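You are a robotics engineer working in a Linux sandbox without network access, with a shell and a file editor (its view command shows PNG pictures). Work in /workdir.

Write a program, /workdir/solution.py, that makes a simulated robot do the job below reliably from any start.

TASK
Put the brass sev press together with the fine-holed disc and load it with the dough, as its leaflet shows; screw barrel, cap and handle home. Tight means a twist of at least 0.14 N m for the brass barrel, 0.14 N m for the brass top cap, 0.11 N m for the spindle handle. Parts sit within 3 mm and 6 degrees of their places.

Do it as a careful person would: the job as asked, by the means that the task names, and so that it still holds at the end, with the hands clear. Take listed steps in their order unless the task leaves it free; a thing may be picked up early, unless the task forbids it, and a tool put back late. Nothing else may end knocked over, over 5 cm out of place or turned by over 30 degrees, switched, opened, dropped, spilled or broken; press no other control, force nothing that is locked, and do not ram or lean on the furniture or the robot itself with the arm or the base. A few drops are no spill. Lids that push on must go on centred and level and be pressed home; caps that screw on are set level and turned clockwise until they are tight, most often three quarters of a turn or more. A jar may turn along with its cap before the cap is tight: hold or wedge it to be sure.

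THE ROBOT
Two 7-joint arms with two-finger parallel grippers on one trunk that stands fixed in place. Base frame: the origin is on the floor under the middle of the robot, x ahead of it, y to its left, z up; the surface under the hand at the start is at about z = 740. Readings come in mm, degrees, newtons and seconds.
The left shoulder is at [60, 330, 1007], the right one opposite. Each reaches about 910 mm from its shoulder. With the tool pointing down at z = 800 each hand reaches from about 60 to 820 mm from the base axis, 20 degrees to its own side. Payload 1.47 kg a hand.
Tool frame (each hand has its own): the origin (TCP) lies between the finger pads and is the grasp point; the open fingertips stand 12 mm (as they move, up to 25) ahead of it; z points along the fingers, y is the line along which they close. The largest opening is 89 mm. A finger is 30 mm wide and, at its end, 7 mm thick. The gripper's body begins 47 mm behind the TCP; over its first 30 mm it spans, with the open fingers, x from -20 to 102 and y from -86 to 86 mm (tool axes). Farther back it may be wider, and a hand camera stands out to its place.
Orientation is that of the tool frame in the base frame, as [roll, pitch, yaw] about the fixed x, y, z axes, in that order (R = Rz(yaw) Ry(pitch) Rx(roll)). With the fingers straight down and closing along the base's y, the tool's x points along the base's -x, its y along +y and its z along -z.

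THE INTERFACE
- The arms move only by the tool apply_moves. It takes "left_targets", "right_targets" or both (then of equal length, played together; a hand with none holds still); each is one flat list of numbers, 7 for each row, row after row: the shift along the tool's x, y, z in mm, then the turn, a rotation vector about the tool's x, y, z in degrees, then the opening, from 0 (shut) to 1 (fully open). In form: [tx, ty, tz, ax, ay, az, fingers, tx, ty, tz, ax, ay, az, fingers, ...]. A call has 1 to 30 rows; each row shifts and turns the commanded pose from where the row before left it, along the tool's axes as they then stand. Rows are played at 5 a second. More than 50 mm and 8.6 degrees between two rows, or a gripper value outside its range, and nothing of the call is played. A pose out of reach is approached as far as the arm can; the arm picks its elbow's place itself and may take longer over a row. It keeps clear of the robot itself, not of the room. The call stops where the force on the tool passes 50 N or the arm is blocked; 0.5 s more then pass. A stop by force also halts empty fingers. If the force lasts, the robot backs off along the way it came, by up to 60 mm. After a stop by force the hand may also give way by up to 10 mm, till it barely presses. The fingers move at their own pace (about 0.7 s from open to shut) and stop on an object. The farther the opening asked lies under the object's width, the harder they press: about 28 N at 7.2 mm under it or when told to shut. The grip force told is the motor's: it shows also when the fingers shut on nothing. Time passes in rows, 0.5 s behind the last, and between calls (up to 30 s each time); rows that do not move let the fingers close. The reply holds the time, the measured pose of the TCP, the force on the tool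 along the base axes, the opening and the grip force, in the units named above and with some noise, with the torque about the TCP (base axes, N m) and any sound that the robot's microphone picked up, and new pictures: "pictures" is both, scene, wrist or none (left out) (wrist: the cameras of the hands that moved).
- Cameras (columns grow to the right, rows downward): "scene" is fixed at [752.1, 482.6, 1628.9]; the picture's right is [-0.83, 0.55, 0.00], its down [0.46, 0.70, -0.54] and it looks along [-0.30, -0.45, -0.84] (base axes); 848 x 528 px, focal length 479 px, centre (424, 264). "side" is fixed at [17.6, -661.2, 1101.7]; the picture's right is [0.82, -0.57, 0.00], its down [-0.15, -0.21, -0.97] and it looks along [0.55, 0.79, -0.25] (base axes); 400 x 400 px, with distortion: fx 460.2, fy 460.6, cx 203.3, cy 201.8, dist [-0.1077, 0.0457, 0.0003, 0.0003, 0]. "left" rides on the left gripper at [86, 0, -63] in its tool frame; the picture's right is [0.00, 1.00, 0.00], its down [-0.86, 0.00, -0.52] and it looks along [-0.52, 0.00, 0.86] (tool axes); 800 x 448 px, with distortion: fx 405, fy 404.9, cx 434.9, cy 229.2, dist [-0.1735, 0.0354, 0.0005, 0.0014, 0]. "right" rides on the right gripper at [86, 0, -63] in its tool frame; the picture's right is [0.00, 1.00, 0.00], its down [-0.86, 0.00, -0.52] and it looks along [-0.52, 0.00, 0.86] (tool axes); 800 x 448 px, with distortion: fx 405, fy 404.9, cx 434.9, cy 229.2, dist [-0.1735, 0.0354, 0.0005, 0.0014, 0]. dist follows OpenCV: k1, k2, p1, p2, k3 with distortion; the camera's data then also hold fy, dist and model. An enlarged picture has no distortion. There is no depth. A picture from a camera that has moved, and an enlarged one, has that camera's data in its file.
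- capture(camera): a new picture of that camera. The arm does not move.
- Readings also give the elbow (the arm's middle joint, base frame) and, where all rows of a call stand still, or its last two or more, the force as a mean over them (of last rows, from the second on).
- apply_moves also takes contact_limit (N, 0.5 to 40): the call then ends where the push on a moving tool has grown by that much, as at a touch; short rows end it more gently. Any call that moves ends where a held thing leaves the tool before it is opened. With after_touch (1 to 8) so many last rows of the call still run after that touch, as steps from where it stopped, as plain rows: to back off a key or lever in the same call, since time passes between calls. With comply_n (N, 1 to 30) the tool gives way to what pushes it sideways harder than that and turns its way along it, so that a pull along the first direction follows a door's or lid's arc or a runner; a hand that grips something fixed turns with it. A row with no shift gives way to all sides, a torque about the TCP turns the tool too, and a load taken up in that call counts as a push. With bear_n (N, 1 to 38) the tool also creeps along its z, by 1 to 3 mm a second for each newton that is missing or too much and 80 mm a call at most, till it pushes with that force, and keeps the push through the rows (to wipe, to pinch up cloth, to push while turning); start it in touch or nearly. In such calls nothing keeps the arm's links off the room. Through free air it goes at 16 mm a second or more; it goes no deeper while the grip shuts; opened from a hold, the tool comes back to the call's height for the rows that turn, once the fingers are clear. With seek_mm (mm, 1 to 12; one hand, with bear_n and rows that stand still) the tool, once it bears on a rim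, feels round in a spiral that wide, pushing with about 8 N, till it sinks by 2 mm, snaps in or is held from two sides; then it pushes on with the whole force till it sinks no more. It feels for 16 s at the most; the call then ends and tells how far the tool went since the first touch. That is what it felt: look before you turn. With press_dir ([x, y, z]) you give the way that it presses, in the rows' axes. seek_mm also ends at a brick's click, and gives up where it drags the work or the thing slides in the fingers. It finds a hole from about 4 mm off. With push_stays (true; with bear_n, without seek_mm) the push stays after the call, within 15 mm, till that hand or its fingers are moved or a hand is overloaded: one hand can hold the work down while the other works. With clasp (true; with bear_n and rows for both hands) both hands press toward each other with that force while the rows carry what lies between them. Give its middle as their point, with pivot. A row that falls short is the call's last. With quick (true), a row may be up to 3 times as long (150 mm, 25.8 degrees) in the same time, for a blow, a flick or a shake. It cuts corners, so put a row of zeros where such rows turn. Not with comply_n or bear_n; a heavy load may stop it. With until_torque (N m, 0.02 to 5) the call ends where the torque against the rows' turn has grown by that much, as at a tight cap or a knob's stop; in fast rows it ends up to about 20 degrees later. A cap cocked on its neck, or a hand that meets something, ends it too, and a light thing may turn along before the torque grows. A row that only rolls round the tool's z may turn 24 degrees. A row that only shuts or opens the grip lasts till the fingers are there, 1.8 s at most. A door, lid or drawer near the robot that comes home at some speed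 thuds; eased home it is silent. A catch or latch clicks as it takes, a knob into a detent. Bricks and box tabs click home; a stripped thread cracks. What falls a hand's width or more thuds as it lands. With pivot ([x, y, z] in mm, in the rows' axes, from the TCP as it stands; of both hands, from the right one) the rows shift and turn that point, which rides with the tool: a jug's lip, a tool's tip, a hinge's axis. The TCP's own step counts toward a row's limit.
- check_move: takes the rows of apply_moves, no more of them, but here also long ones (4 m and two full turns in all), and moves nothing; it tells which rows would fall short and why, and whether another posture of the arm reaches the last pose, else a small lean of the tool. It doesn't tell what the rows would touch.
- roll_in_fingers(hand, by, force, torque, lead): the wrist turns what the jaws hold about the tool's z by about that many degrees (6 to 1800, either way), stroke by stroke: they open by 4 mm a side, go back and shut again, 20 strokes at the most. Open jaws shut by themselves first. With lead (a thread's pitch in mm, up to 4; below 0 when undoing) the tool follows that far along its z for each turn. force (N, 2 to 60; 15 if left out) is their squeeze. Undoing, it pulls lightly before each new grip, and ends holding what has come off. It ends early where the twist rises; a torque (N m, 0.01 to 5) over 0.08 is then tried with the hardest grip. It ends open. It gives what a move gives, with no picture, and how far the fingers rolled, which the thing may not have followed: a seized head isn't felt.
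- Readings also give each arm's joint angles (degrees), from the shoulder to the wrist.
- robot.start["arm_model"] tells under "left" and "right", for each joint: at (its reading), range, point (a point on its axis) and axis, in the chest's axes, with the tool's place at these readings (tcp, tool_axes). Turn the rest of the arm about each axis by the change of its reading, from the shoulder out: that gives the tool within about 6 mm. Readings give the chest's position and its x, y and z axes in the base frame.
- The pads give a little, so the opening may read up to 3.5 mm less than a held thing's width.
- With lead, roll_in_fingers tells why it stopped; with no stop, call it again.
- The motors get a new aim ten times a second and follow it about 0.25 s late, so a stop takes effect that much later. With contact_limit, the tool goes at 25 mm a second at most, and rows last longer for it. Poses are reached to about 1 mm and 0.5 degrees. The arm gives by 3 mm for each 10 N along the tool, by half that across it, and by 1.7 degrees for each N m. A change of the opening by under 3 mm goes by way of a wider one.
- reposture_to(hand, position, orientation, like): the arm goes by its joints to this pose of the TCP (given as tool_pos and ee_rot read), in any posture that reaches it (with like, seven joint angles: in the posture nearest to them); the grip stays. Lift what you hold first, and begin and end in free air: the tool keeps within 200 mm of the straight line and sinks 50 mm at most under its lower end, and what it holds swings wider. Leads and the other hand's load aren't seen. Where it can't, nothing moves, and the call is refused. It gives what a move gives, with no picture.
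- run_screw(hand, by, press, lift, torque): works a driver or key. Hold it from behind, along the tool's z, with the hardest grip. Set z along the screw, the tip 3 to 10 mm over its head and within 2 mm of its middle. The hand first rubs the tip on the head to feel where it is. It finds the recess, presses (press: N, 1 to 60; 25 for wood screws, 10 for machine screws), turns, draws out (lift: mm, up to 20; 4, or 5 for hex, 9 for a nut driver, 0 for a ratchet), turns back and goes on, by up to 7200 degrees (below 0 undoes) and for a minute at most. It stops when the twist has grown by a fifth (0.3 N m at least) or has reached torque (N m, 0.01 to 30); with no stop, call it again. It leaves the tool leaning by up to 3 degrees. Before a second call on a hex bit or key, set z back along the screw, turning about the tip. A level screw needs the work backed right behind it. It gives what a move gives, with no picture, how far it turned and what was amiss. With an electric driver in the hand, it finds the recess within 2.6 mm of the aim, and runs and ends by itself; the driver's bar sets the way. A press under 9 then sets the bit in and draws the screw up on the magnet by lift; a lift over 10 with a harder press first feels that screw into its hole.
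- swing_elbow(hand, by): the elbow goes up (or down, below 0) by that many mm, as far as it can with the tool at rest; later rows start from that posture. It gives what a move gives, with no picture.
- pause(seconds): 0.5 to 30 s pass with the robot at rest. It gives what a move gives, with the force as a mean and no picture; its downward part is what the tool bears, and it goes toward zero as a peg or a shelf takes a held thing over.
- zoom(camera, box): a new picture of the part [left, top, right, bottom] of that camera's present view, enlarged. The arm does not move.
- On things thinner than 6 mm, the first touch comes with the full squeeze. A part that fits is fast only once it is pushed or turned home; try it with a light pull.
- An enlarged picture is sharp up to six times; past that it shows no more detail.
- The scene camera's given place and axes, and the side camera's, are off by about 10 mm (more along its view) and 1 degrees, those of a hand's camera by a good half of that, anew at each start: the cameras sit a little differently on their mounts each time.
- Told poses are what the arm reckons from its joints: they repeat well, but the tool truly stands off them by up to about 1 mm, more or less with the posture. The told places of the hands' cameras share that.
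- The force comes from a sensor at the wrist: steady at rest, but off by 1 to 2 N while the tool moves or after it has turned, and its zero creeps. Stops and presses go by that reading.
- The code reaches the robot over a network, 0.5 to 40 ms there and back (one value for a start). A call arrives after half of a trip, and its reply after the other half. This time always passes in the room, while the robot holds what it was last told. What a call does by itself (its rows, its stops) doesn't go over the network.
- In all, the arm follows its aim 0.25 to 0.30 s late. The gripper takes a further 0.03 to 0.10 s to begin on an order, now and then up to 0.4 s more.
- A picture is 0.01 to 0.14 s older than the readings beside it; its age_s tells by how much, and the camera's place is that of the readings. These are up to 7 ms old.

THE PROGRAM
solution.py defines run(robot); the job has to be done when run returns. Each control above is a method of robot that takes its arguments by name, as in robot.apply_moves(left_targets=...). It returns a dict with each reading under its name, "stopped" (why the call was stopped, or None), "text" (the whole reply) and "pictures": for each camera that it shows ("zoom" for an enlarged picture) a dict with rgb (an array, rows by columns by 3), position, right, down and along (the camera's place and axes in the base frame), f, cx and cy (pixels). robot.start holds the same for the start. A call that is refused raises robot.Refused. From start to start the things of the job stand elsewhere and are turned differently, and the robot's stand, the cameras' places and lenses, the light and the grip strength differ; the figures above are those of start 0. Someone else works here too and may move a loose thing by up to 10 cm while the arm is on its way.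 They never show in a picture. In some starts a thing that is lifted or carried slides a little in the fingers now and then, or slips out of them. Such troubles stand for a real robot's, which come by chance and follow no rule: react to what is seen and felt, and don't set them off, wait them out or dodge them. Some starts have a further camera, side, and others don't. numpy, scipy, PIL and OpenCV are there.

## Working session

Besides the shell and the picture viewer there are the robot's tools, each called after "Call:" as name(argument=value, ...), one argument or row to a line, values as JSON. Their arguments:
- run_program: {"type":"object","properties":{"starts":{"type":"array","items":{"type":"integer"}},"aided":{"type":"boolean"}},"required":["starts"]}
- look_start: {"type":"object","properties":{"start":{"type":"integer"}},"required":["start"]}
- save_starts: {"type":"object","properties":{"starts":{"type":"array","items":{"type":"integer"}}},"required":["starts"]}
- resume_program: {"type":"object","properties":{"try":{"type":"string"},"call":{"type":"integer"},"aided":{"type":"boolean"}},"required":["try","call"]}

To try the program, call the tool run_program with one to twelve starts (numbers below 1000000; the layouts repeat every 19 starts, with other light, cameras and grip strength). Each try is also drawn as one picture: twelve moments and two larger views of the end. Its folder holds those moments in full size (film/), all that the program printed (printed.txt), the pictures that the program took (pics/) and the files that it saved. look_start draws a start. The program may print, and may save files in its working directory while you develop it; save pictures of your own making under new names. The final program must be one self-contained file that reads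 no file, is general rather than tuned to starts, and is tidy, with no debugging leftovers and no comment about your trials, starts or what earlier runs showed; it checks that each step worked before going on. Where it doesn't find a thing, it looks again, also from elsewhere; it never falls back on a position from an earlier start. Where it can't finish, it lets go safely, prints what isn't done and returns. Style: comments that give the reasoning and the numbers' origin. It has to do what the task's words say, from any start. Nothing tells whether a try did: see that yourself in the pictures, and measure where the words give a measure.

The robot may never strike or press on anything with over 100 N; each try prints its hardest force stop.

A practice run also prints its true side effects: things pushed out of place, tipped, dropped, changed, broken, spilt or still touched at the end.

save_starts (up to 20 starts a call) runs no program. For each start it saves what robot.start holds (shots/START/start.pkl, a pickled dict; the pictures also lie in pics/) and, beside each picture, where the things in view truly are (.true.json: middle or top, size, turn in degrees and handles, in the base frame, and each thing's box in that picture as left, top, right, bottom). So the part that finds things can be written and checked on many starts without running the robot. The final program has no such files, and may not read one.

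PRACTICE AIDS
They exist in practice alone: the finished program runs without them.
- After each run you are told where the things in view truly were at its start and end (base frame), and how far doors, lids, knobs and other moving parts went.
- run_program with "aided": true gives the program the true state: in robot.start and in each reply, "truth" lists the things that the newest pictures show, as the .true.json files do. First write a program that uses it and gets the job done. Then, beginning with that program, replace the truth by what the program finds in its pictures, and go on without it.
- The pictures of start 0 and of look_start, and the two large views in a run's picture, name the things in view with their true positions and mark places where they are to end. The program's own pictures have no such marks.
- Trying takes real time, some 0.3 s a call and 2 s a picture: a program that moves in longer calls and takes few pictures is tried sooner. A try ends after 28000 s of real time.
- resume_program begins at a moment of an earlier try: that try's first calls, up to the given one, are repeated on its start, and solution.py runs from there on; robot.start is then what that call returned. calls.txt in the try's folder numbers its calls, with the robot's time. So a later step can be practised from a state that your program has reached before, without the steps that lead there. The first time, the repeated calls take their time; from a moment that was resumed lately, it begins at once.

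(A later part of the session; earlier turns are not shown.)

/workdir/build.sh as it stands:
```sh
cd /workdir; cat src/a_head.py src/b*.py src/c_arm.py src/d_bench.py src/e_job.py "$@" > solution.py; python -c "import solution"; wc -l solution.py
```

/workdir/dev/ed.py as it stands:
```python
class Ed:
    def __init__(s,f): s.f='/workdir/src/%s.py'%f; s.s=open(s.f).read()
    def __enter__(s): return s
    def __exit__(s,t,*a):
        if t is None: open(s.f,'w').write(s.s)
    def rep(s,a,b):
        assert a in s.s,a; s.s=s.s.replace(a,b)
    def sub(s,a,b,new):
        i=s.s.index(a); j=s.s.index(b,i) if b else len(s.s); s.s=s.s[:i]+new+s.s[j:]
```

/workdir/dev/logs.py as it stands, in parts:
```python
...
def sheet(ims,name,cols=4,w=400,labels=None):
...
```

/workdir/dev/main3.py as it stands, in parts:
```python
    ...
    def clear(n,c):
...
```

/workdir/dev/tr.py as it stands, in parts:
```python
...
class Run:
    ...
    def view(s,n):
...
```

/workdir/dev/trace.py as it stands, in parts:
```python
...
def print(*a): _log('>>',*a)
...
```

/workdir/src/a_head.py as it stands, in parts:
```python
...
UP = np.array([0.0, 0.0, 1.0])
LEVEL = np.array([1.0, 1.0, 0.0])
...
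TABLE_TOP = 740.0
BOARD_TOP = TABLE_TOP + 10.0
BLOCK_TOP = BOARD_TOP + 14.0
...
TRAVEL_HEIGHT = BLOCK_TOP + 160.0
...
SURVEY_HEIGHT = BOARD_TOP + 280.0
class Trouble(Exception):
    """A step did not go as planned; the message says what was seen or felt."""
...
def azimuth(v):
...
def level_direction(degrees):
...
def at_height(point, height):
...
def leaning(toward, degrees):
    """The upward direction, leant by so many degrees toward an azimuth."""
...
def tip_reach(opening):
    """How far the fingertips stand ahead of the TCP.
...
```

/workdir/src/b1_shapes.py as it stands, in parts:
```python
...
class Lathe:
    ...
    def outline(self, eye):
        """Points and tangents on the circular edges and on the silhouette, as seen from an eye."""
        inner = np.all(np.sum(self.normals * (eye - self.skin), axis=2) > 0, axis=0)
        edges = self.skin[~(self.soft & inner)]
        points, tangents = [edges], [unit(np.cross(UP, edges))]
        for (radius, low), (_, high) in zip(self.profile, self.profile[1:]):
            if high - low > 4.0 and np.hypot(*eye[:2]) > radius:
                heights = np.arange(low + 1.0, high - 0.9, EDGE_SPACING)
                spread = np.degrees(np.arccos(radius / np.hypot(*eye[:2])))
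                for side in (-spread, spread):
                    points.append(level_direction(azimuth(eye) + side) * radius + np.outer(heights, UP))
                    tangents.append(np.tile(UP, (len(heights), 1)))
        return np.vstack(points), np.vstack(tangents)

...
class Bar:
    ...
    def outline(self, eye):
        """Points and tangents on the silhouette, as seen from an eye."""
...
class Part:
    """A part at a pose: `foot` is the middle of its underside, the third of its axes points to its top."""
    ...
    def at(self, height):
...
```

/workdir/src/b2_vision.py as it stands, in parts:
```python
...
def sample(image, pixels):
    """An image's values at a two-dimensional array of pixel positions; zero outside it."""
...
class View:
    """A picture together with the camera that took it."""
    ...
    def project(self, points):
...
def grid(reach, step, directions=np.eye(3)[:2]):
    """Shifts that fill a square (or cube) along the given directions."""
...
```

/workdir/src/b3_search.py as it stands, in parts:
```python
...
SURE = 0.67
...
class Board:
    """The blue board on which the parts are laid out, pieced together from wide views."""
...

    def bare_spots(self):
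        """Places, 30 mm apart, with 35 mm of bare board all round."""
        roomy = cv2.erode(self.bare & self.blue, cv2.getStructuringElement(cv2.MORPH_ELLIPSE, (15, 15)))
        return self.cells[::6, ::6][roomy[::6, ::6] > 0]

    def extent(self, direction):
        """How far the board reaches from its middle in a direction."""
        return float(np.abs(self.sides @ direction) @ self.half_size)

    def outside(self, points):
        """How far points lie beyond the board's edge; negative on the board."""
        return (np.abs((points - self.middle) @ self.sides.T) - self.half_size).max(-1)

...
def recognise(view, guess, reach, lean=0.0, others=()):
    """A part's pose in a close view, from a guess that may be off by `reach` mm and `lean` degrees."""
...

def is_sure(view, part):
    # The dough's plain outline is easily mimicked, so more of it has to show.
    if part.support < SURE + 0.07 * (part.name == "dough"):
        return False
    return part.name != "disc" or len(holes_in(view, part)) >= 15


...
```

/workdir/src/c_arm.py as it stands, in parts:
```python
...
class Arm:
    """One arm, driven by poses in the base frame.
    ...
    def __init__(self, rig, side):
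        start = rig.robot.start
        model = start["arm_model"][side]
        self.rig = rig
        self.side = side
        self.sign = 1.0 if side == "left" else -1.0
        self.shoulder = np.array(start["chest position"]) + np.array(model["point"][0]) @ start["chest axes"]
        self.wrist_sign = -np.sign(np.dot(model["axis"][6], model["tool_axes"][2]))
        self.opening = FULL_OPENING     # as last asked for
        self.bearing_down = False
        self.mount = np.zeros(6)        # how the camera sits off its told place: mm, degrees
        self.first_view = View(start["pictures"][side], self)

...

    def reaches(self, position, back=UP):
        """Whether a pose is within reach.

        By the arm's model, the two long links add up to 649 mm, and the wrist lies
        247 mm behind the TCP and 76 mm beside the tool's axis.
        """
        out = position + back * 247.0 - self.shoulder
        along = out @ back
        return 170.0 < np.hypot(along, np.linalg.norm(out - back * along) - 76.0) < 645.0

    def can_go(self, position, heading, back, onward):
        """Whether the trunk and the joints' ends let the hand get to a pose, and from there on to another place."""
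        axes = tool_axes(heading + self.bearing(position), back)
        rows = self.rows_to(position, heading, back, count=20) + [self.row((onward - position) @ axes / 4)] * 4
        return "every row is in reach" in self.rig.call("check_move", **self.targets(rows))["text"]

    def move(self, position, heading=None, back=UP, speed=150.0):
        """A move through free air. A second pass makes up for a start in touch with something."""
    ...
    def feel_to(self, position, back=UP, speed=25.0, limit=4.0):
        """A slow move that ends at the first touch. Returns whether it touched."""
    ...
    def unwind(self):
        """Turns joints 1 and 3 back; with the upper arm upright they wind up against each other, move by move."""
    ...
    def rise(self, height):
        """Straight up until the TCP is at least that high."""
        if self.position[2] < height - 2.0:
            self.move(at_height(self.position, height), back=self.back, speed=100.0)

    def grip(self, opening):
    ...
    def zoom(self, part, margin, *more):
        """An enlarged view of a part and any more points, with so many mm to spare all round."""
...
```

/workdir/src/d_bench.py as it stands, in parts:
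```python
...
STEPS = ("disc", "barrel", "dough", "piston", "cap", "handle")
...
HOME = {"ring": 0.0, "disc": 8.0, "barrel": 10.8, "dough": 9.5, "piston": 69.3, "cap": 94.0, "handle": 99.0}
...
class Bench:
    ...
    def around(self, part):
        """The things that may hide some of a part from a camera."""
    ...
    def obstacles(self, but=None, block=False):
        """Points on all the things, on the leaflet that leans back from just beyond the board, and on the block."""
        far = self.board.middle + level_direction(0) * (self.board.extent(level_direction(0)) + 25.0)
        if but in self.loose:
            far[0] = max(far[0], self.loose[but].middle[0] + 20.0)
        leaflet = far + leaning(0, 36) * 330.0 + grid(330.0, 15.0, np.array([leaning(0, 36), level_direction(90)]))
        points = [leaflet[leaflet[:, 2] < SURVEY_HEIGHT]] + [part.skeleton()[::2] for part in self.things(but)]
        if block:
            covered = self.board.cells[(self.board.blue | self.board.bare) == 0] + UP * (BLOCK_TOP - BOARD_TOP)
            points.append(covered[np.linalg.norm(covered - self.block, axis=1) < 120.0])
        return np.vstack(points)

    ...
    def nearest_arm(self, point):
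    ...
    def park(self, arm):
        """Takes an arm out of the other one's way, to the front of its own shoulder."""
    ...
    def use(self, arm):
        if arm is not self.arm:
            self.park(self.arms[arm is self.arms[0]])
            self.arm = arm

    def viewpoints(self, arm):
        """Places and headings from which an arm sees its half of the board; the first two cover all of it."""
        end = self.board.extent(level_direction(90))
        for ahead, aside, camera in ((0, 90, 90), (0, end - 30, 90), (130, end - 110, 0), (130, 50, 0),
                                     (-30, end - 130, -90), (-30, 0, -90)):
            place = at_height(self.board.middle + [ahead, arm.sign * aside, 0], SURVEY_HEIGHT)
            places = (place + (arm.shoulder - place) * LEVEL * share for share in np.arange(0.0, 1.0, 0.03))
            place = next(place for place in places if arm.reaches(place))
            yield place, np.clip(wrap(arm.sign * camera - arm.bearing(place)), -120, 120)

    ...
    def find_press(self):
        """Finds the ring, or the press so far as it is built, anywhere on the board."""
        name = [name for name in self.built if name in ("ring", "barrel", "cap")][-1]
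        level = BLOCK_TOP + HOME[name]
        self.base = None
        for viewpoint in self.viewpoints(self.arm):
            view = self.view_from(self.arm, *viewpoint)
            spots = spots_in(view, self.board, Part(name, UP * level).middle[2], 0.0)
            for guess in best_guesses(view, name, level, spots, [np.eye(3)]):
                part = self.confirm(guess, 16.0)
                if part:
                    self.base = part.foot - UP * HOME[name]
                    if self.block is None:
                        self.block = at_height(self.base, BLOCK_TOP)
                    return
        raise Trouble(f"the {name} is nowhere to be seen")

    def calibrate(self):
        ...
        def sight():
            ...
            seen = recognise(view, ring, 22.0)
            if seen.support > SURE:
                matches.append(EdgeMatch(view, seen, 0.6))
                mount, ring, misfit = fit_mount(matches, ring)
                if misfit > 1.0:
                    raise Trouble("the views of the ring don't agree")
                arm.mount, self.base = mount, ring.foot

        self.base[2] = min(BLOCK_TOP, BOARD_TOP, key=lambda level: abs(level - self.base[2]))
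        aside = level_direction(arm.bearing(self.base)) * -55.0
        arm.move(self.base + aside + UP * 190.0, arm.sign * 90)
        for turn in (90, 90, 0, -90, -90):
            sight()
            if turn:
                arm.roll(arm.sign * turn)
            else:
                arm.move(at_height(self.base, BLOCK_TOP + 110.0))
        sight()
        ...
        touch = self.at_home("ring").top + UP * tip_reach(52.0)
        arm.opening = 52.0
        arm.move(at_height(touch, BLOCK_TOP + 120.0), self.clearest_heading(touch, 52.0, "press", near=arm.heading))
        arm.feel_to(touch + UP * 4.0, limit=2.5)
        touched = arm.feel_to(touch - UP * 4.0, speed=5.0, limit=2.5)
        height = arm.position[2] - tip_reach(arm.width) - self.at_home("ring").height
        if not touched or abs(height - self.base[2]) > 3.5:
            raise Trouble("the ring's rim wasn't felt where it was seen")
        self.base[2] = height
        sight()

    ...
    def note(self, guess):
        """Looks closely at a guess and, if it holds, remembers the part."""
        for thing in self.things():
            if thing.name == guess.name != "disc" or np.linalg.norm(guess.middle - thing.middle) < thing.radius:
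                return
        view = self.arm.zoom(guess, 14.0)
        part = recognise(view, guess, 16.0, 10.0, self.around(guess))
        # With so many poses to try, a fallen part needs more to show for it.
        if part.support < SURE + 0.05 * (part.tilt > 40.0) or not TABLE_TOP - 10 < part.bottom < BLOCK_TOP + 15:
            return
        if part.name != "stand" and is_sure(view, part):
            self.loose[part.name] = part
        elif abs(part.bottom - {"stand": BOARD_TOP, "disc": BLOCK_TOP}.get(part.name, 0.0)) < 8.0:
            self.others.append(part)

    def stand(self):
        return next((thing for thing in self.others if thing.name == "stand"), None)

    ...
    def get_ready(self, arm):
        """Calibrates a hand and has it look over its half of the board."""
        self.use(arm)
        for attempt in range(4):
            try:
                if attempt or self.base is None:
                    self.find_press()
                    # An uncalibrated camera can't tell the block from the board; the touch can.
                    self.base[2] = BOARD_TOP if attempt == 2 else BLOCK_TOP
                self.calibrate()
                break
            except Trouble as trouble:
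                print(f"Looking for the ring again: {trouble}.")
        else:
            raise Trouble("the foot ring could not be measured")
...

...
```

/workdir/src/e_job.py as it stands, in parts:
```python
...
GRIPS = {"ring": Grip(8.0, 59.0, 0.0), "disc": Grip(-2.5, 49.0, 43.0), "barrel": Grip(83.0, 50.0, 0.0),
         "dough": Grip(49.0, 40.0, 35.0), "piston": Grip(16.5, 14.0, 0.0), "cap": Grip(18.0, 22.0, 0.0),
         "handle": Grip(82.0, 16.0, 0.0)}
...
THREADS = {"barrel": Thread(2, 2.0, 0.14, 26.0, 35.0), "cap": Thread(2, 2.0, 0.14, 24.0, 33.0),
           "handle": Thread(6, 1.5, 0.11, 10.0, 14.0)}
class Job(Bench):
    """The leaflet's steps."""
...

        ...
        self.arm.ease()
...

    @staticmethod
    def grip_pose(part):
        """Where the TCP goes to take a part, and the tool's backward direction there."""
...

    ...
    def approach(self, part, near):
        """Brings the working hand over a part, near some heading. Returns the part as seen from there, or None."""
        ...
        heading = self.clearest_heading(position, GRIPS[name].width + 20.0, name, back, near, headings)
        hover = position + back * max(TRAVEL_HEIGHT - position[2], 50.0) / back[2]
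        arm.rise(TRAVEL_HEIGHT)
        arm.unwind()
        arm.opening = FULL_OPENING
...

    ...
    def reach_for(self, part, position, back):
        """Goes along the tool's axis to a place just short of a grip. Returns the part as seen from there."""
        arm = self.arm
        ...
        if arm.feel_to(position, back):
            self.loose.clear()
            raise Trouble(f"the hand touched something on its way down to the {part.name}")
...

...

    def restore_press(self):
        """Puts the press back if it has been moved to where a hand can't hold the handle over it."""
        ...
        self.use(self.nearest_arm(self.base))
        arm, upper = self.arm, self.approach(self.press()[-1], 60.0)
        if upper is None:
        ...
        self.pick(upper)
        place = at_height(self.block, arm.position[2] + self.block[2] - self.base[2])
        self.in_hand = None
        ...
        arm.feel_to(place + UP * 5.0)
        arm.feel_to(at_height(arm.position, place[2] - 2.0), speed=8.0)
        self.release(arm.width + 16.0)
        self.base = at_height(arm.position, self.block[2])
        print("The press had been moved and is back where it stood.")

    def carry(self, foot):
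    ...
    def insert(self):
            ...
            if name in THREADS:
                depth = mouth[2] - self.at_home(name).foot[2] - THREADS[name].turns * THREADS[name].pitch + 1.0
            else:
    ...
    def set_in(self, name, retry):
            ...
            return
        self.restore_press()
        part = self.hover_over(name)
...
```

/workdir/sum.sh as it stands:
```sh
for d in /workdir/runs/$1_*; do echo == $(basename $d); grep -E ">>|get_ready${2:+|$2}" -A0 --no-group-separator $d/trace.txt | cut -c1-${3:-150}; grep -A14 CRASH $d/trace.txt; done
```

```bash
cd /workdir/dev; python - <<'E'
from ed import *
with Ed('c_arm') as e:
    e.sub('''    def reaches(self, position, back=UP):''','''    def can_go(''','''    def stretch(self, position, back=UP):
        """How far the two long links have to span for a pose.

        By the arm's model the wrist lies 247 mm behind the TCP and 76 mm beside the tool's axis.
        """
        out = position + back * 247.0 - self.shoulder
        along = out @ back
        return float(np.hypot(along, np.linalg.norm(out - back * along) - 76.0))

    def reaches(self, position, back=UP):
        """Whether a pose is within the long links' span, which by the arm's model is up to 649 mm."""
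        return 170.0 < self.stretch(position, back) < 645.0

    def within_reach(self, position, back=UP):
        """The position, drawn toward the shoulder as far as need be."""
        places = (position + (self.shoulder - position) * LEVEL * share for share in np.arange(0.0, 1.0, 0.005))
        return next((place for place in places if self.reaches(place, back)), position)

''')
    e.rep('''        """Straight up until the TCP is at least that high."""
        if self.position[2] < height - 2.0:
            self.move(at_height(self.position, height), back=self.back, speed=100.0)
''','''        """Up until the TCP is at least that high."""
        if self.position[2] < height - 2.0:
            self.move(self.within_reach(at_height(self.position, height), self.back), back=self.back, speed=100.0)
''')
    e.rep('''        self.first_view = View(''','''        self.height_error = 0.0         # how much too high its told poses are
        self.first_view = View(''')
with Ed('b3_search') as e:
    e.sub('''    def bare_spots(self):''','''    def extent(''','''    def bare_spots(self):
        """Places, 30 mm apart, with 35 mm of bare board all round."""
        roomy = cv2.erode(self.bare & self.blue, cv2.getStructuringElement(cv2.MORPH_ELLIPSE, (15, 15)))
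        return self.cells[::6, ::6][roomy[::6, ::6] > 0]

    def block_top(self, near, within, margin=0.0):
        """Places near a point on the block that lie some mm inside its edge. It is where no view showed blue."""
        inside = cv2.distanceTransform(np.uint8((self.blue | self.bare) == 0), cv2.DIST_L2, 5) * self.CELL
        places = self.cells[inside > margin] + UP * (BLOCK_TOP - BOARD_TOP)
        return places[np.linalg.norm(places - near, axis=1) < within]

''')
    e.rep('''def is_sure(view, part):''','''def is_steel(view, disc):
    """Whether a disc's face is grey. Brass, wood and dough have less than half as much blue as red."""
    red, _, blue = np.median(sample(view.rgb, view.project(disc.top + grid(15.0, 3.0))[None])[0], axis=0)
    return blue > 0.5 * red


def is_sure(view, part):''')
with Ed('d_bench') as e:
    e.sub('''            covered = self.board.cells''','''        return np.vstack(points)''','''            points.append(self.board.block_top(self.block, 120.0))
''')
    e.rep('''            self.park(self.arms[arm is self.arms[0]])
            self.arm = arm
''','''            other = self.arms[arm is self.arms[0]]
            self.park(other)
            self.arm = arm
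            if self.base is not None:
                self.base[2] += arm.height_error - other.height_error
''')
    e.sub('''            place = at_height(self.board.middle + [ahead''','''            yield place, np.clip''','''            place = arm.within_reach(at_height(self.board.middle + [ahead, arm.sign * aside, 0], SURVEY_HEIGHT))
''')
    e.rep('''                    self.base = part.foot - UP * HOME[name]
''','''                    ground = min(BLOCK_TOP, BOARD_TOP, key=lambda top: abs(top + HOME[name] - part.foot[2]))
                    self.base = at_height(part.foot, ground + self.arm.height_error)
''')
    e.rep('''        self.base[2] = min(BLOCK_TOP, BOARD_TOP, key=lambda level: abs(level - self.base[2]))
''','')
    e.rep('''        self.base[2] = height
        sight()''','''        arm.height_error += height - self.base[2]
        self.base[2] = height
        sight()''')
    e.rep('self.base[2] = BOARD_TOP if attempt == 2 else BLOCK_TOP','self.base[2] = (BOARD_TOP if attempt == 2 else BLOCK_TOP) + arm.height_error')
    e.sub('''        view = self.arm.zoom(guess, 14.0)
        part = recognise(view, guess, 16.0, 10.0''','''    def stand(self):''','''        view, others = self.arm.zoom(guess, 14.0), self.around(guess)
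        part = recognise(view, guess, 16.0, 10.0, others)
        # With so many poses to try, a fallen part needs more to show for it.
        if part.support < SURE + 0.05 * (part.tilt > 40.0) or not TABLE_TOP - 10 < part.bottom < BLOCK_TOP + 15:
            return
        # A pose that is mostly hidden behind a thing may merely borrow that thing's edges.
        if len(part.outline(view, others)[0]) < 0.6 * len(part.outline(view)[0]):
            return
        if part.name != "stand" and is_sure(view, part):
            self.loose[part.name] = part
        elif part.name == "stand" and abs(part.bottom - BOARD_TOP) < 8 or part.name == "disc" and is_steel(view, part):
            self.others.append(part)

''')
with Ed('e_job') as e:
    e.sub('''    @staticmethod
    def grip_pose(part):''','''    @staticmethod
    def bar_headings''','''    def grip_pose(self, part):
        """Where the TCP goes to take a part, and the tool's backward direction there."""
        arm, grip = self.arm, GRIPS[part.name]
        # The hand leans with a tilted part as far as the arm can follow.
        for lean in (*np.arange(part.tilt, 4.0, -5.0), 0.0):
            back = leaning(azimuth(part.up), lean)
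            position = part.at(grip.tips + 4.0) + back * (tip_reach(grip.width) - 4.0)
            if not lean or arm.can_go(position + UP * 80.0, arm.heading, back, position):
                return position, back

''')
    e.sub('''        hover = position + back * max(TRAVEL_HEIGHT - position[2], 50.0)''','''        arm.rise(TRAVEL_HEIGHT)
        arm.unwind()''','''        hover = arm.within_reach(at_height(position, max(TRAVEL_HEIGHT, position[2] + 50.0)), back)
''')
    e.sub('''        """Goes along the tool's axis to a place just short''','''            self.loose.clear()''','''        """Goes down to a place just short of a grip. Returns the part as seen from there."""
        if self.arm.feel_to(position, back):
''')
    e.sub('''    def restore_press(self):''','''        arm, upper = self.arm, self.approach(''','''    def draw_press_near(self):
        """Moves the press if a hand couldn't hold the handle over it, to within 45 mm of where it first stood."""
        def stretch(foot):
            return max(arm.stretch(foot + UP * 245.0) for arm in self.arms)

        goal = min([self.block, *self.board.block_top(self.block, 45.0, margin=32.0)],
                   key=lambda foot: max(stretch(foot), 630.0) + np.linalg.norm(foot - self.block) / 10)
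        if stretch(self.base) < max(645.0, stretch(goal) + 8.0):
            return
        self.use(self.nearest_arm(self.base))
''')
    e.rep('place = at_height(self.block, arm.position[2] + self.block[2] - self.base[2])','place = at_height(goal, arm.position[2] + BLOCK_TOP - self.base[2])')
    e.rep('''        arm.feel_to(at_height(arm.position, place[2] - 2.0), speed=8.0)
''','''        arm.feel_to(at_height(arm.position, place[2] - 3.0), speed=8.0)
''')
    e.rep('''self.base = at_height(arm.position, self.block[2])
        print("The press had been moved and is back where it stood.")
''','''self.base = at_height(arm.position, BLOCK_TOP + arm.height_error)
''')
    e.rep('self.restore_press()','self.draw_press_near()')
    e.rep(' * THREADS[name].pitch + 1.0',' * THREADS[name].pitch')
E
cat > t20.py <<'E'
from tr import *
ims=[];lab=[]
for d in sorted(glob.glob('/workdir/runs/028_*')):
    r=Run(os.path.basename(d)); out=[]
    for n,g,re,l,o,p in r.t['recs']:
        if g[0]=='disc' and (re,l)==(16,10):
            v=r.view(n); c=np.median(sample(v.rgb, v.project(Part(*p).top + grid(15.0, 3.0))[None])[0], axis=0); out.append('%.2f'%(c[2]/c[0]))
    st=r.t['states'][min(r.t['states'])]; b=Board(); b.blue,b.bare=st['blue'],st['bare']; P=b.block_top(st['block'],100,32)-st['board'][0]
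    print(d[-8:],*out,len(P),P.min(0)[:2],P.max(0)[:2])
E
python t20.py
```

```text
start102 0.88 0.41 0.91 0.85 116 [-10.02 -24.1 ] [59.98 15.9 ]
start104 0.81 0.80 0.80 182 [  0. -30.] [65. 30.]
start105 0.91 1.00 0.89 171 [ -9.25 -43.68] [65.75 21.32]
start106 0.42 0.87 0.93 0.88 0.38 98 [ -5.  -12.5] [60.  17.5]
start107 1.01 1.06 1.01 189 [ -0.01 -28.54] [64.99 36.46]
start108 0.85 0.40 0.17 0.96 0.82 0.04 122 [ -5.11 -21.99] [49.89 28.01]
_start95 0.43 0.88 0.95 0.88 168 [ -2.5 -22.5] [62.5 32.5]
_start99 1.00 0.33 1.00 0.82 62 [ 5.  -2.5] [55.  22.5]
```

```bash
cd /workdir; sed -i 's/have less than half as much blue as red/have under half as much blue as red/; s/return blue > 0.5 \* red/return blue > 0.6 * red/' src/b3_search.py; for s in 108 99; do grep -B5 -A14 "left the tool" runs/028_start$s/trace.txt | grep -v " rec " | cut -c1-130; grep -A60 "left the tool" runs/028_start$s/trace.txt | grep -E "rec piston.* s0.[7-9]" | head -5 | cut -c1-130; done
```

```text
172 239s move r [339.0,-188.0,924.0] lean0 h59 elbow1256 [76, -40, -44, 149, -30, 65, -33]
181 251s close_on right 13.70 [-0.4,0.6,41.3] w37
181 251s -- bring_to_press
182 253s >> Trouble with the piston: stopped in row 7 (right hand): the held thing left the tool; the commanded pose is now the me
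184 255s move r [339.0,-188.0,937.0] lean1 h59 elbow1252 [75, -41, -43, 148, -29, 67, -33]
185 258s move r [452.0,71.0,938.0] lean0 h59 elbow1251 [89, 28, -52, 96, 23, 68, -74]
186 258s inspect None
186 258s -- search_for piston
189 276s move r [414.0,26.0,1030.0] lean0 h-120 elbow1230 [116, 42, -97, 98, 42, 88, 90]
190 278s reposture (49.30 4.30 -4.30 101.50 0.40 73.90 119.50) [0.0,-0.5,0.2] None
192 293s move r [415.0,-188.0,1029.0] lean0 h-112 elbow1300 [37, -19, -13, 126, -4, 73, 116]
196 301s move r [339.0,-188.0,925.0] lean0 h60 elbow1270 [67, -35, -37, 150, -23, 62, -40]
186 258s   rec piston[436.3,116.8,872.5] t20 s0.72 e[97.2,307.8,122.0]
186 258s   rec piston[436.1,119.2,877.5] t19 s0.71 e[96.9,310.0,127.1]
194 293s   rec piston[338.5,-186.0,747.0] t0 s0.97 e[-1.4,0.9,-2.8]
197 301s   rec piston[339.9,-188.5,748.5] t0 s0.93 e[-0.1,-1.5,-1.3]
201 309s   rec piston[339.8,-188.2,750.1] t1 s0.90 e[-0.2,-1.1,0.3]
175 264s move r [283.0,-180.0,924.0] lean0 h-39 elbow1267 [31, -39, 2, 158, 2, 62, 38]
181 273s close_on right 14.10 [-0.5,0.3,41.9] w-38
181 273s -- bring_to_press
182 275s move r [284.0,-180.0,925.0] lean0 h-39 elbow1267 [32, -39, 2, 158, 2, 62, 38]
183 278s >> Trouble with the piston: stopped in row 13 (right hand): the held thing left the tool; the commanded pose is now the m
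185 281s move r [461.0,130.0,956.0] lean0 h-50 elbow1239 [40, 29, 12, 81, -6, 71, 54]
186 282s move r [425.0,144.0,939.0] lean0 h-50 elbow1246 [42, 27, 14, 86, -7, 68, 55]
187 282s inspect None
187 282s -- search_for piston
190 289s move r [361.0,-303.0,1029.0] lean0 h-90 elbow1277 [13, -35, -6, 138, -4, 77, 93]
191 293s move l [394.0,4.0,923.0] lean0 h60 elbow1297 [-16, 5, 61, 122, -5, 56, 64]
194 296s move l [395.0,6.0,923.0] lean0 h60 elbow1297 [-16, 4, 61, 122, -4, 56, 63]
189 282s   rec piston[393.9,4.6,748.5] t0 s0.96 e[-2.0,-2.4,-1.3]
192 293s   rec piston[394.6,6.1,748.9] t1 s0.94 e[-1.3,-0.9,-0.9]
196 302s   rec piston[395.1,6.2,750.2] t0 s0.95 e[-0.8,-0.8,0.4]
202 308s   rec piston[469.9,143.8,883.7] t1 s0.92 e[0.1,-1.2,-0.1]
```

```bash
cd /workdir; cat > dev/drop2.py <<'E'

# ---- development only: lets each part fall once over the press ----
_DROP={}
_carry=Job.carry
def _dropping(self,foot):
    name=self.in_hand.name; arm=self.arm
    if not _DROP:
        rng=np.random.default_rng(int(abs(self.block[0])*1000)%9973); _DROP.update({n:rng.uniform(size=3) for n in DROPS}); _DROP['x']=0
    if name in _DROP:
        u=_DROP.pop(name); off=level_direction(u[0]*360)*(u[1]*4 if u[2]<.6 else u[1]*25)
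        _carry(self,foot+off)
        arm.grip(arm.width+14); self.in_hand=None
        raise Trouble('test drop %.1f mm off'%np.linalg.norm(off))
    _carry(self,foot)
Job.carry=_dropping
DROPS=STEPS
E
cat > dev/far.py <<'E'

# ---- development only: pretends that the press stands far ----
_dpn=Job.draw_press_near; _FAR=[]
def _far(self):
    if not _FAR: _FAR.append([1,3,6][int(abs(self.block[0])*1000)%3])
    if len(self.built)!=_FAR[0]: return _dpn(self)
    _FAR[0]=0; st=Arm.stretch; add=665-max(a.stretch(self.base+UP*245) for a in self.arms); b=self.base.copy()
    Arm.stretch=lambda s,p,back=None: st(s,p)+add if back is None else st(s,p,back)
    try: _dpn(self)
    finally: Arm.stretch=st
    print('press moved',self.built[-1],self.base-b)
Job.draw_press_near=_far
E
sh build.sh dev/drop2.py dev/far.py dev/trace.py
cat > end.sh <<'E'
# last truth of the parts in each try of a run
for d in /workdir/runs/$1_*; do echo $(basename $d) $(grep -E ">> (The press|Not done)" $d/trace.txt); done
E
```

```text
1777 solution.py
```

Call:
run_program(
  starts=[102,109,110,111,112,113],
  aided=true,
)

```text
start 102: the program ran to its end; ended at 1251 s after 468 calls; force stops 0; side effects: press barrel on the floor; picture: runs/029_start102/film.png
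truly, at the start (base frame, mm): brass foot ring middle [501.0, -11.0, 775.0], turned -130.0 degrees; fine-holed disc middle [468.0, 267.0, 763.0], turned -88.0 degrees; gram dough roll middle [376.0, -262.0, 780.0], turned 149.0 degrees; brass piston middle [390.0, -6.0, 762.0], turned 126.0 degrees; brass barrel middle [514.0, 177.0, 797.0], turned 123.0 degrees; brass top cap middle [636.0, -223.0, 762.0], turned 39.0 degrees; spindle handle middle [533.0, -241.0, 802.0], turned -88.0 degrees; saffron napkin middle [533.0, -462.0, 760.0], its own corners [[623.0, -387.0, 741.0], [514.0, -417.0, 741.0], [464.0, -450.0, 741.0], [584.0, -529.0, 744.0]], 23% lying open; slotted disc middle [426.0, 176.0, 763.0], turned -88.0 degrees; star disc middle [378.0, 264.0, 763.0], turned -88.0 degrees; blue board middle [455.0, 16.0, 760.0], turned -88.0 degrees; red checked tea towel middle [759.0, -495.0, 767.0], its own corners [[885.0, -530.0, 745.0], [783.0, -494.0, 741.0], [620.0, -455.0, 743.0], [757.0, -422.0, 741.0]], 18% lying open
truly, at the end (base frame, mm): brass foot ring middle [460.0, 5.0, 775.0], turned -130.0 degrees; fine-holed disc middle [461.0, 4.0, 773.0], turned -97.0 degrees; gram dough roll middle [376.0, -262.0, 780.0], turned 149.0 degrees; brass piston middle [362.0, 41.0, 762.0], turned 126.0 degrees; brass barrel middle [225.0, -225.0, 27.0], turned -28.0 degrees; brass top cap middle [636.0, -223.0, 762.0], turned 39.0 degrees; spindle handle middle [533.0, -241.0, 802.0], turned -88.0 degrees; star disc middle [378.0, 264.0, 763.0], turned -88.0 degrees; saffron napkin middle [533.0, -462.0, 760.0], its own corners [[623.0, -387.0, 741.0], [514.0, -417.0, 741.0], [464.0, -450.0, 741.0], [584.0, -529.0, 744.0]], 23% lying open; slotted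 disc middle [426.0, 176.0, 763.0], turned -88.0 degrees

start 109: the program ran to its end; ended at 425 s after 290 calls; force stops 0; side effects: none; picture: runs/029_start109/film.png
truly, at the start (base frame, mm): brass foot ring middle [465.0, 11.0, 775.0], turned -76.0 degrees; fine-holed disc middle [423.0, 250.0, 763.0], turned -90.0 degrees; gram dough roll middle [574.0, -94.0, 780.0], turned -76.0 degrees; brass piston middle [284.0, -260.0, 762.0], turned 100.0 degrees; brass barrel middle [471.0, 124.0, 797.0], turned -16.0 degrees; brass top cap middle [329.0, 36.0, 763.0], turned -19.0 degrees; spindle handle middle [478.0, -260.0, 802.0], turned -90.0 degrees; slotted disc middle [379.0, 159.0, 763.0], turned -90.0 degrees; star disc middle [333.0, 249.0, 763.0], turned -90.0 degrees; blue board middle [405.0, -1.0, 760.0], turned -90.0 degrees; sev press leaflet middle [779.0, 110.0, 873.0], turned -87.0 degrees; saffron napkin middle [483.0, -512.0, 760.0], its own corners [[573.0, -437.0, 741.0], [464.0, -467.0, 741.0], [414.0, -500.0, 741.0], [534.0, -579.0, 744.0]], 23% lying open
truly, at the end (base frame, mm): brass foot ring middle [466.0, 11.0, 775.0], turned -76.0 degrees; fine-holed disc middle [466.0, 17.0, 783.0], turned -120.0 degrees; gram dough roll middle [574.0, -94.0, 780.0], turned -76.0 degrees; brass piston middle [284.0, -260.0, 762.0], turned 100.0 degrees; brass barrel middle [471.0, 124.0, 797.0], turned -16.0 degrees; brass top cap middle [329.0, 36.0, 763.0], turned -19.0 degrees; spindle handle middle [478.0, -260.0, 802.0], turned -90.0 degrees; star disc middle [333.0, 249.0, 763.0], turned -90.0 degrees; saffron napkin middle [483.0, -512.0, 760.0], its own corners [[573.0, -437.0, 741.0], [464.0, -467.0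, 741.0], [414.0, -500.0, 741.0], [534.0, -579.0, 744.0]], 23% lying open; slotted disc middle [379.0, 159.0, 763.0], turned -90.0 degrees

start 110: the program ran to its end; ended at 305 s after 233 calls; force stops 0; side effects: none; picture: runs/029_start110/film.png
truly, at the start (base frame, mm): brass foot ring middle [516.0, -16.0, 775.0], turned -118.0 degrees; fine-holed disc middle [533.0, 224.0, 763.0], turned -91.0 degrees; gram dough roll middle [373.0, -104.0, 780.0], turned 144.0 degrees; brass piston middle [400.0, -253.0, 762.0], turned 17.0 degrees; brass barrel middle [419.0, 87.0, 797.0], turned -93.0 degrees; brass top cap middle [635.0, -143.0, 763.0], turned 96.0 degrees; spindle handle middle [571.0, -287.0, 802.0], turned -91.0 degrees; slotted disc middle [486.0, 135.0, 763.0], turned -91.0 degrees; star disc middle [443.0, 226.0, 763.0], turned -91.0 degrees; blue board middle [507.0, -26.0, 760.0], turned -91.0 degrees
truly, at the end (base frame, mm): brass foot ring middle [526.0, -24.0, 775.0], turned -120.0 degrees; fine-holed disc middle [525.0, -29.0, 782.0], turned -91.0 degrees; gram dough roll middle [373.0, -104.0, 780.0], turned 144.0 degrees; brass piston middle [400.0, -253.0, 762.0], turned 17.0 degrees; brass barrel middle [419.0, 87.0, 797.0], turned -93.0 degrees; brass top cap middle [635.0, -143.0, 763.0], turned 96.0 degrees; spindle handle middle [571.0, -287.0, 802.0], turned -91.0 degrees; star disc middle [443.0, 226.0, 763.0], turned -91.0 degrees; slotted disc middle [486.0, 135.0, 763.0], turned -91.0 degrees; saffron napkin middle [583.0, -512.0, 760.0], its own corners [[673.0, -437.0, 741.0], [564.0, -467.0, 741.0], [514.0, -500.0, 741.0], [634.0, -579.0, 744.0]], 23% lying open

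start 111: the program ran to its end; ended at 2911 s after 1265 calls; force stops 0; side effects: none; picture: runs/029_start111/film.png
truly, at the start (base frame, mm): brass foot ring middle [597.0, 48.0, 775.0], turned -135.0 degrees; fine-holed disc middle [585.0, 323.0, 763.0], turned -91.0 degrees; gram dough roll middle [400.0, -149.0, 780.0], turned 165.0 degrees; brass piston middle [602.0, -110.0, 762.0], turned 123.0 degrees; brass barrel middle [616.0, 184.0, 797.0], turned -34.0 degrees; brass top cap middle [385.0, 0.0, 761.0], turned 98.0 degrees; spindle handle middle [630.0, -187.0, 802.0], turned -91.0 degrees; slotted disc middle [539.0, 234.0, 763.0], turned -91.0 degrees; star disc middle [495.0, 324.0, 763.0], turned -91.0 degrees; blue board middle [563.0, 74.0, 760.0], turned -91.0 degrees
truly, at the end (base frame, mm): brass foot ring middle [594.0, 49.0, 775.0], turned -129.0 degrees; fine-holed disc middle [595.0, 49.0, 773.0], turned -92.0 degrees; gram dough roll middle [589.0, 41.0, 885.0], turned 150.0 degrees; brass piston middle [602.0, -111.0, 762.0], turned 123.0 degrees; brass barrel middle [594.0, 49.0, 822.0], turned -151.0 degrees; brass top cap middle [385.0, 0.0, 761.0], turned 98.0 degrees; spindle handle middle [630.0, -187.0, 802.0], turned -91.0 degrees; star disc middle [495.0, 324.0, 763.0], turned -91.0 degrees; slotted disc middle [539.0, 234.0, 763.0], turned -91.0 degrees; saffron napkin middle [633.0, -412.0, 760.0], its own corners [[723.0, -337.0, 741.0], [614.0, -367.0, 741.0], [564.0, -400.0, 741.0], [684.0, -479.0, 744.0]], 23% lying open

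start 112: the program ran to its end; ended at 939 s after 375 calls; force stops 0; side effects: none; picture: runs/029_start112/film.png
truly, at the start (base frame, mm): brass foot ring middle [458.0, 177.0, 775.0], turned -56.0 degrees; fine-holed disc middle [434.0, 409.0, 763.0], turned -90.0 degrees; gram dough roll middle [310.0, 296.0, 780.0], turned -51.0 degrees; brass piston middle [258.0, 82.0, 762.0], turned -137.0 degrees; brass barrel middle [553.0, 134.0, 797.0], turned 24.0 degrees; brass top cap middle [380.0, -172.0, 760.0], turned 73.0 degrees; spindle handle middle [484.0, -100.0, 802.0], turned -90.0 degrees; slotted disc middle [389.0, 319.0, 763.0], turned -90.0 degrees; star disc middle [344.0, 409.0, 763.0], turned -90.0 degrees; blue board middle [414.0, 159.0, 760.0], turned -90.0 degrees; saffron napkin middle [483.0, -362.0, 760.0], its own corners [[573.0, -288.0, 741.0], [464.0, -317.0, 741.0], [414.0, -350.0, 741.0], [533.0, -429.0, 744.0]], 23% lying open
truly, at the end (base frame, mm): brass foot ring middle [435.0, 144.0, 775.0], turned -54.0 degrees; fine-holed disc middle [436.0, 144.0, 773.0], turned -113.0 degrees; gram dough roll middle [435.0, 142.0, 804.0], turned -40.0 degrees; brass piston middle [449.0, 163.0, 882.0], turned -135.0 degrees; brass barrel middle [435.0, 144.0, 822.0], turned 30.0 degrees; brass top cap middle [380.0, -172.0, 760.0], turned 73.0 degrees; spindle handle middle [484.0, -100.0, 802.0], turned -90.0 degrees; star disc middle [344.0, 409.0, 763.0], turned -90.0 degrees; slotted disc middle [389.0, 319.0, 763.0], turned -90.0 degrees; saffron napkin middle [483.0, -362.0, 760.0], its own corners [[573.0, -288.0, 741.0], [464.0, -317.0, 741.0], [414.0, -350.0, 741.0], [533.0, -429.0, 744.0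]], 23% lying open; blue board middle [414.0, 159.0, 760.0], turned -90.0 degrees

start 113: the program ran to its end; ended at 270 s after 206 calls; force stops 0; side effects: none; picture: runs/029_start113/film.png
truly, at the start (base frame, mm): brass foot ring middle [509.0, 52.0, 775.0], turned 132.0 degrees; fine-holed disc middle [471.0, 311.0, 763.0], turned -90.0 degrees; gram dough roll middle [345.0, 72.0, 780.0], turned 68.0 degrees; brass piston middle [305.0, -8.0, 762.0], turned -112.0 degrees; brass barrel middle [336.0, 174.0, 797.0], turned 6.0 degrees; brass top cap middle [411.0, -58.0, 763.0], turned 61.0 degrees; spindle handle middle [521.0, -199.0, 802.0], turned -90.0 degrees; slotted disc middle [426.0, 221.0, 763.0], turned -90.0 degrees; star disc middle [381.0, 311.0, 763.0], turned -90.0 degrees; blue board middle [451.0, 61.0, 760.0], turned -90.0 degrees; sev press leaflet middle [783.0, 174.0, 873.0], turned -78.0 degrees
truly, at the end (base frame, mm): brass foot ring middle [470.0, 44.0, 775.0], turned 132.0 degrees; fine-holed disc middle [465.0, 47.0, 783.0], turned -101.0 degrees; gram dough roll middle [345.0, 72.0, 780.0], turned 68.0 degrees; brass piston middle [305.0, -8.0, 762.0], turned -112.0 degrees; brass barrel middle [336.0, 174.0, 797.0], turned 6.0 degrees; brass top cap middle [411.0, -58.0, 763.0], turned 61.0 degrees; spindle handle middle [521.0, -199.0, 802.0], turned -90.0 degrees; star disc middle [381.0, 311.0, 763.0], turned -90.0 degrees; slotted disc middle [426.0, 221.0, 763.0], turned -90.0 degrees; saffron napkin middle [533.0, -462.0, 760.0], its own corners [[623.0, -388.0, 741.0], [514.0, -417.0, 741.0], [464.0, -450.0, 741.0], [583.0, -529.0, 744.0]], 23% lying open
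```

```bash
cd /workdir && sh sum.sh 029 'inspect [a-z]|-- pick_f' 130 | grep -v -E "is home|get_ready|cpu" | head -120
```

```text
== 029_start102
75 119s >> press moved ring [-41.0,16.1,0.0]
90 150s >> Trouble with the disc: test drop 0.2 mm off.
94 154s inspect disc[460.6,4.9,772.2] t0 s0.00 e[-0.4,0.9,-0.1]
105 169s >> Trouble with the barrel: test drop 5.0 mm off.
177 374s >> Trouble with the barrel: the barrel is nowhere to be seen.
250 602s >> Trouble with the barrel: the barrel is nowhere to be seen.
322 815s >> Trouble with the barrel: the barrel is nowhere to be seen.
393 1025s >> Trouble with the barrel: the barrel is nowhere to be seen.
464 1231s >> Trouble with the barrel: the barrel is nowhere to be seen.
465 1242s >> Stopped: the barrel could not be put in.
468 1251s >> Not done: barrel, dough, piston, cap, handle.
== 029_start109
73 112s >> Trouble with the disc: test drop 6.1 mm off.
155 202s >> Trouble with the disc: the disc is nowhere to be seen.
229 294s >> Trouble with the disc: the disc is nowhere to be seen.
232 300s inspect disc[468.0,17.7,781.6] t16 s1.00 e[2.1,0.6,-0.7]
245 330s >> Trouble with the disc: the disc isn't found again where it was seen.
249 334s inspect disc[466.7,18.0,781.2] t14 s1.00 e[0.6,0.9,-1.1]
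264 369s >> Trouble with the disc: the disc isn't found again where it was seen.
268 372s inspect disc[467.8,18.0,778.1] t31 s0.99 e[1.7,0.6,-4.2]
283 410s >> Trouble with the disc: the disc isn't found again where it was seen.
285 413s >> Stopped: the disc could not be put in.
290 425s >> Not done: disc, barrel, dough, piston, cap, handle.
== 029_start110
73 112s >> Trouble with the disc: test drop 7.0 mm off.
151 197s >> Trouble with the disc: the disc is nowhere to be seen.
154 202s inspect disc[515.8,-23.0,781.0] t18 s1.00 e[-0.3,-1.8,-1.2]
166 216s >> Trouble with the disc: the disc isn't found again where it was seen.
184 243s >> Trouble with the disc: the disc isn't found again where it was seen.
203 268s >> Trouble with the disc: the fingers shut to 60 mm on the disc.
207 273s inspect disc[513.5,-23.1,781.7] t19 s1.00 e[-0.6,-0.8,-0.6]
227 291s >> Trouble with the disc: the fingers shut to 43 mm on the disc.
229 294s >> Stopped: the disc could not be put in.
233 304s >> Not done: disc, barrel, dough, piston, cap, handle.
== 029_start111
75 113s >> Trouble with the disc: test drop 3.4 mm off.
79 117s inspect disc[597.3,48.5,772.4] t0 s0.00 e[-0.7,0.5,0.1]
84 124s >> Trouble with the barrel: the barrel is no longer between the fingers.
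104 150s >> Trouble with the barrel: test drop 4.4 mm off.
135 262s -- pick_fallen barrel[665.8,-32.7,774.4] t86 s0.79 e[-0.5,0.2,0.5]
155 303s >> Trouble with the barrel: the right hand fell short of [395. 135. 804.].
232 430s >> Trouble with the dough: test drop 14.0 mm off.
440 937s >> Trouble with the dough: the dough isn't found again where it was seen.
628 1383s >> Trouble with the dough: the dough isn't found again where it was seen.
855 1906s >> Trouble with the dough: the dough isn't found again where it was seen.
1085 2479s >> Trouble with the dough: the dough isn't found again where it was seen.
1259 2898s >> Trouble with the dough: the dough isn't found again where it was seen.
1261 2901s >> Stopped: the dough could not be put in.
1265 2911s >> Not done: dough, piston, cap, handle.
== 029_start112
73 116s >> Trouble with the disc: test drop 0.7 mm off.
77 120s inspect disc[457.7,178.6,772.5] t0 s0.00 e[0.7,0.6,0.2]
92 138s >> Trouble with the barrel: test drop 1.2 mm off.
96 141s inspect barrel[455.8,175.2,777.1] t0 s0.71 e[-2.2,-1.0,-2.0]
154 228s >> press moved barrel [-18.4,-34.0,0.0]
168 247s >> Trouble with the dough: test drop 3.7 mm off.
172 250s inspect dough[435.8,142.6,773.9] t0 s0.94 e[0.6,0.5,-0.1]
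185 270s >> Trouble with the piston: test drop 23.1 mm off.
222 404s >> Trouble with the piston: the piston isn't found again where it was seen.
258 538s >> Trouble with the piston: the piston isn't found again where it was seen.
294 675s >> Trouble with the piston: the piston isn't found again where it was seen.
331 809s >> Trouble with the piston: the piston isn't found again where it was seen.
369 928s >> Trouble with the piston: the piston isn't found again where it was seen.
371 930s >> Stopped: the piston could not be put in.
375 939s >> Not done: piston, cap, handle.
== 029_start113
74 114s >> press moved ring [-39.3,-11.9,-0.2]
87 137s >> Trouble with the disc: test drop 12.1 mm off.
138 190s >> Trouble with the disc: the fingers shut to 60 mm on the disc.
142 195s inspect disc[463.3,47.0,783.0] t17 s1.00 e[-1.5,0.1,0.7]
158 210s >> Trouble with the disc: the disc is no longer between the fingers.
162 216s inspect disc[463.2,46.3,782.9] t16 s1.00 e[-1.7,-0.8,0.6]
172 226s >> Trouble with the disc: the disc is no longer between the fingers.
176 231s inspect disc[463.0,46.8,781.9] t15 s0.99 e[-1.9,-0.4,-0.3]
186 241s >> Trouble with the disc: the disc is no longer between the fingers.
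190 247s inspect disc[462.7,46.6,782.5] t18 s0.99 e[-2.2,-0.6,0.2]
200 257s >> Trouble with the disc: the disc is no longer between the fingers.
202 260s >> Stopped: the disc could not be put in.
206 270s >> Not done: disc, barrel, dough, piston, cap, handle.
```

```bash
cd /workdir; for a in "109 229 246" "110 151 205" "111 232 262" "112 185 205"; do set -- $a; echo == $1; awk "\$1>=$2 && \$1<=$3" runs/029_start$1/trace.txt | grep -v -E " move |reposture| s0.[0-4]" | cut -c1-110 | head -22; done
```

```text
== 109
229 294s >> Trouble with the disc: the disc is nowhere to be seen.
232 300s   rec disc[468.0,17.7,781.6] t16 s1.00 e[2.1,0.6,-0.7]
232 300s   rec disc[468.0,17.7,781.8] t16 s1.00 e[2.1,0.5,-0.5]
232 300s inspect disc[468.0,17.7,781.6] t16 s1.00 e[2.1,0.6,-0.7]
235 307s   rec disc[468.7,15.1,796.3] t5 s0.93 e[2.7,-1.9,14.1]
238 313s   rec disc[467.5,17.8,781.7] t22 s0.99 e[1.7,0.6,-0.6]
242 321s   rec disc[467.2,14.9,795.4] t4 s0.95 e[1.2,-2.0,13.2]
245 330s   rec disc[467.2,17.9,781.4] t11 s1.00 e[1.1,0.8,-0.9]
245 330s >> Trouble with the disc: the disc isn't found again where it was seen.
== 110
151 197s   rec disc[352.4,-138.5,741.3] t7 s0.88 e[-163.6,-117.4,-40.9]
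151 197s >> Trouble with the disc: the disc is nowhere to be seen.
154 202s   rec disc[515.8,-23.0,781.0] t18 s1.00 e[-0.3,-1.8,-1.2]
154 202s   rec disc[515.8,-23.0,781.1] t19 s1.00 e[-0.3,-1.7,-1.2]
154 202s inspect disc[515.8,-23.0,781.0] t18 s1.00 e[-0.3,-1.8,-1.2]
157 204s   rec disc[515.6,-22.2,781.4] t31 s1.00 e[-0.5,-0.8,-1.0]
160 206s   rec disc[515.3,-22.9,780.5] t46 s1.00 e[-0.9,-1.4,-2.0]
162 208s   rec disc[515.6,-22.9,780.9] t20 s1.00 e[-0.5,-1.6,-1.4]
166 216s   rec disc[516.4,-19.2,793.9] t4 s1.00 e[0.4,1.8,11.7]
166 216s >> Trouble with the disc: the disc isn't found again where it was seen.
170 220s   rec disc[516.2,-21.7,769.0] t1 s0.94 e[0.2,-0.7,-13.3]
170 220s   rec disc[517.0,-20.4,792.8] t2 s0.96 e[0.9,0.6,10.5]
170 220s inspect None
175 230s   rec disc[515.5,-22.8,781.4] t22 s1.00 e[-0.7,-1.6,-0.9]
178 233s   rec disc[515.4,-22.1,781.6] t30 s1.00 e[-0.8,-0.7,-0.7]
181 234s   rec disc[515.4,-22.4,780.4] t44 s1.00 e[-0.7,-0.9,-2.1]
184 243s   rec disc[515.7,-21.7,782.2] t31 s1.00 e[-0.3,-0.3,-0.2]
184 243s >> Trouble with the disc: the disc isn't found again where it was seen.
188 246s   rec disc[515.9,-21.2,781.9] t31 s0.99 e[-0.1,0.2,-0.4]
188 246s   rec disc[517.1,-19.9,792.1] t3 s0.96 e[1.1,1.1,9.9]
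188 246s inspect None
192 256s   rec disc[516.3,-22.5,781.3] t32 s1.00 e[0.4,-1.1,-1.1]
== 111
232 430s >> Trouble with the dough: test drop 14.0 mm off.
236 433s   rec dough[597.7,62.1,828.5] t1 s0.58 e[8.0,21.1,-25.5]
236 433s   rec dough[596.2,59.4,830.0] t3 s0.59 e[7.1,19.8,-24.0]
236 433s   rec dough[594.3,56.7,841.6] t5 s0.65 e[6.3,18.4,-12.6]
236 433s   rec dough[596.6,64.0,841.0] t2 s0.63 e[7.4,22.1,-13.0]
236 433s   rec dough[582.3,49.8,844.8] t20 s0.72 e[1.1,15.3,-10.9]
236 433s   rec dough[598.8,59.2,861.9] t39 s0.97 e[-0.8,2.5,1.1]
236 433s   rec dough[599.1,59.9,862.6] t42 s0.98 e[-1.0,2.2,1.0]
236 433s inspect None
236 433s -- search_for dough
247 456s   rec dough[595.6,26.4,759.6] t74 s0.61 e[35.5,-15.0,-116.2]
248 456s   rec dough[547.9,3.9,769.5] t73 s0.66 e[-40.5,-8.4,-106.0]
249 456s   rec dough[633.8,9.9,758.2] t73 s0.56 e[45.1,-2.4,-117.0]
254 470s   rec dough[593.9,22.0,765.4] t73 s0.53 e[33.7,-19.4,-110.0]
260 485s   rec dough[591.0,130.1,778.6] t73 s0.53 e[30.7,88.9,-96.8]
== 112
185 270s >> Trouble with the piston: test drop 23.1 mm off.
189 274s   rec piston[440.1,143.3,879.6] t24 s0.52 e[-5.0,-16.7,8.8]
189 274s inspect None
189 274s -- search_for piston
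193 284s   rec piston[472.8,86.0,772.3] t37 s0.73 e[21.3,-70.1,-99.9]
194 284s   rec piston[470.5,92.7,781.5] t141 s0.89 e[23.9,-77.6,-110.0]
196 302s -- search_for piston
201 320s   rec piston[474.7,80.6,764.8] t36 s0.59 e[23.4,-75.6,-107.4]
202 320s   rec piston[471.3,91.0,779.0] t142 s0.89 e[24.6,-79.0,-112.7]
204 336s -- search_for piston
```

```bash
cd /workdir/dev; cat > t20.py <<'E'
from tr import *
ims=[];lab=[]
for s,n in ((109,232),(109,77),(110,154),(111,236),(112,189),(112,194)):
    r=Run('029_start%d'%s); ims.append(r.view(n).rgb); lab.append('%d %d'%(s,n))
sheet(ims,'s.png',3,520,lab)
E
python t20.py
```

```text
(no output)
```

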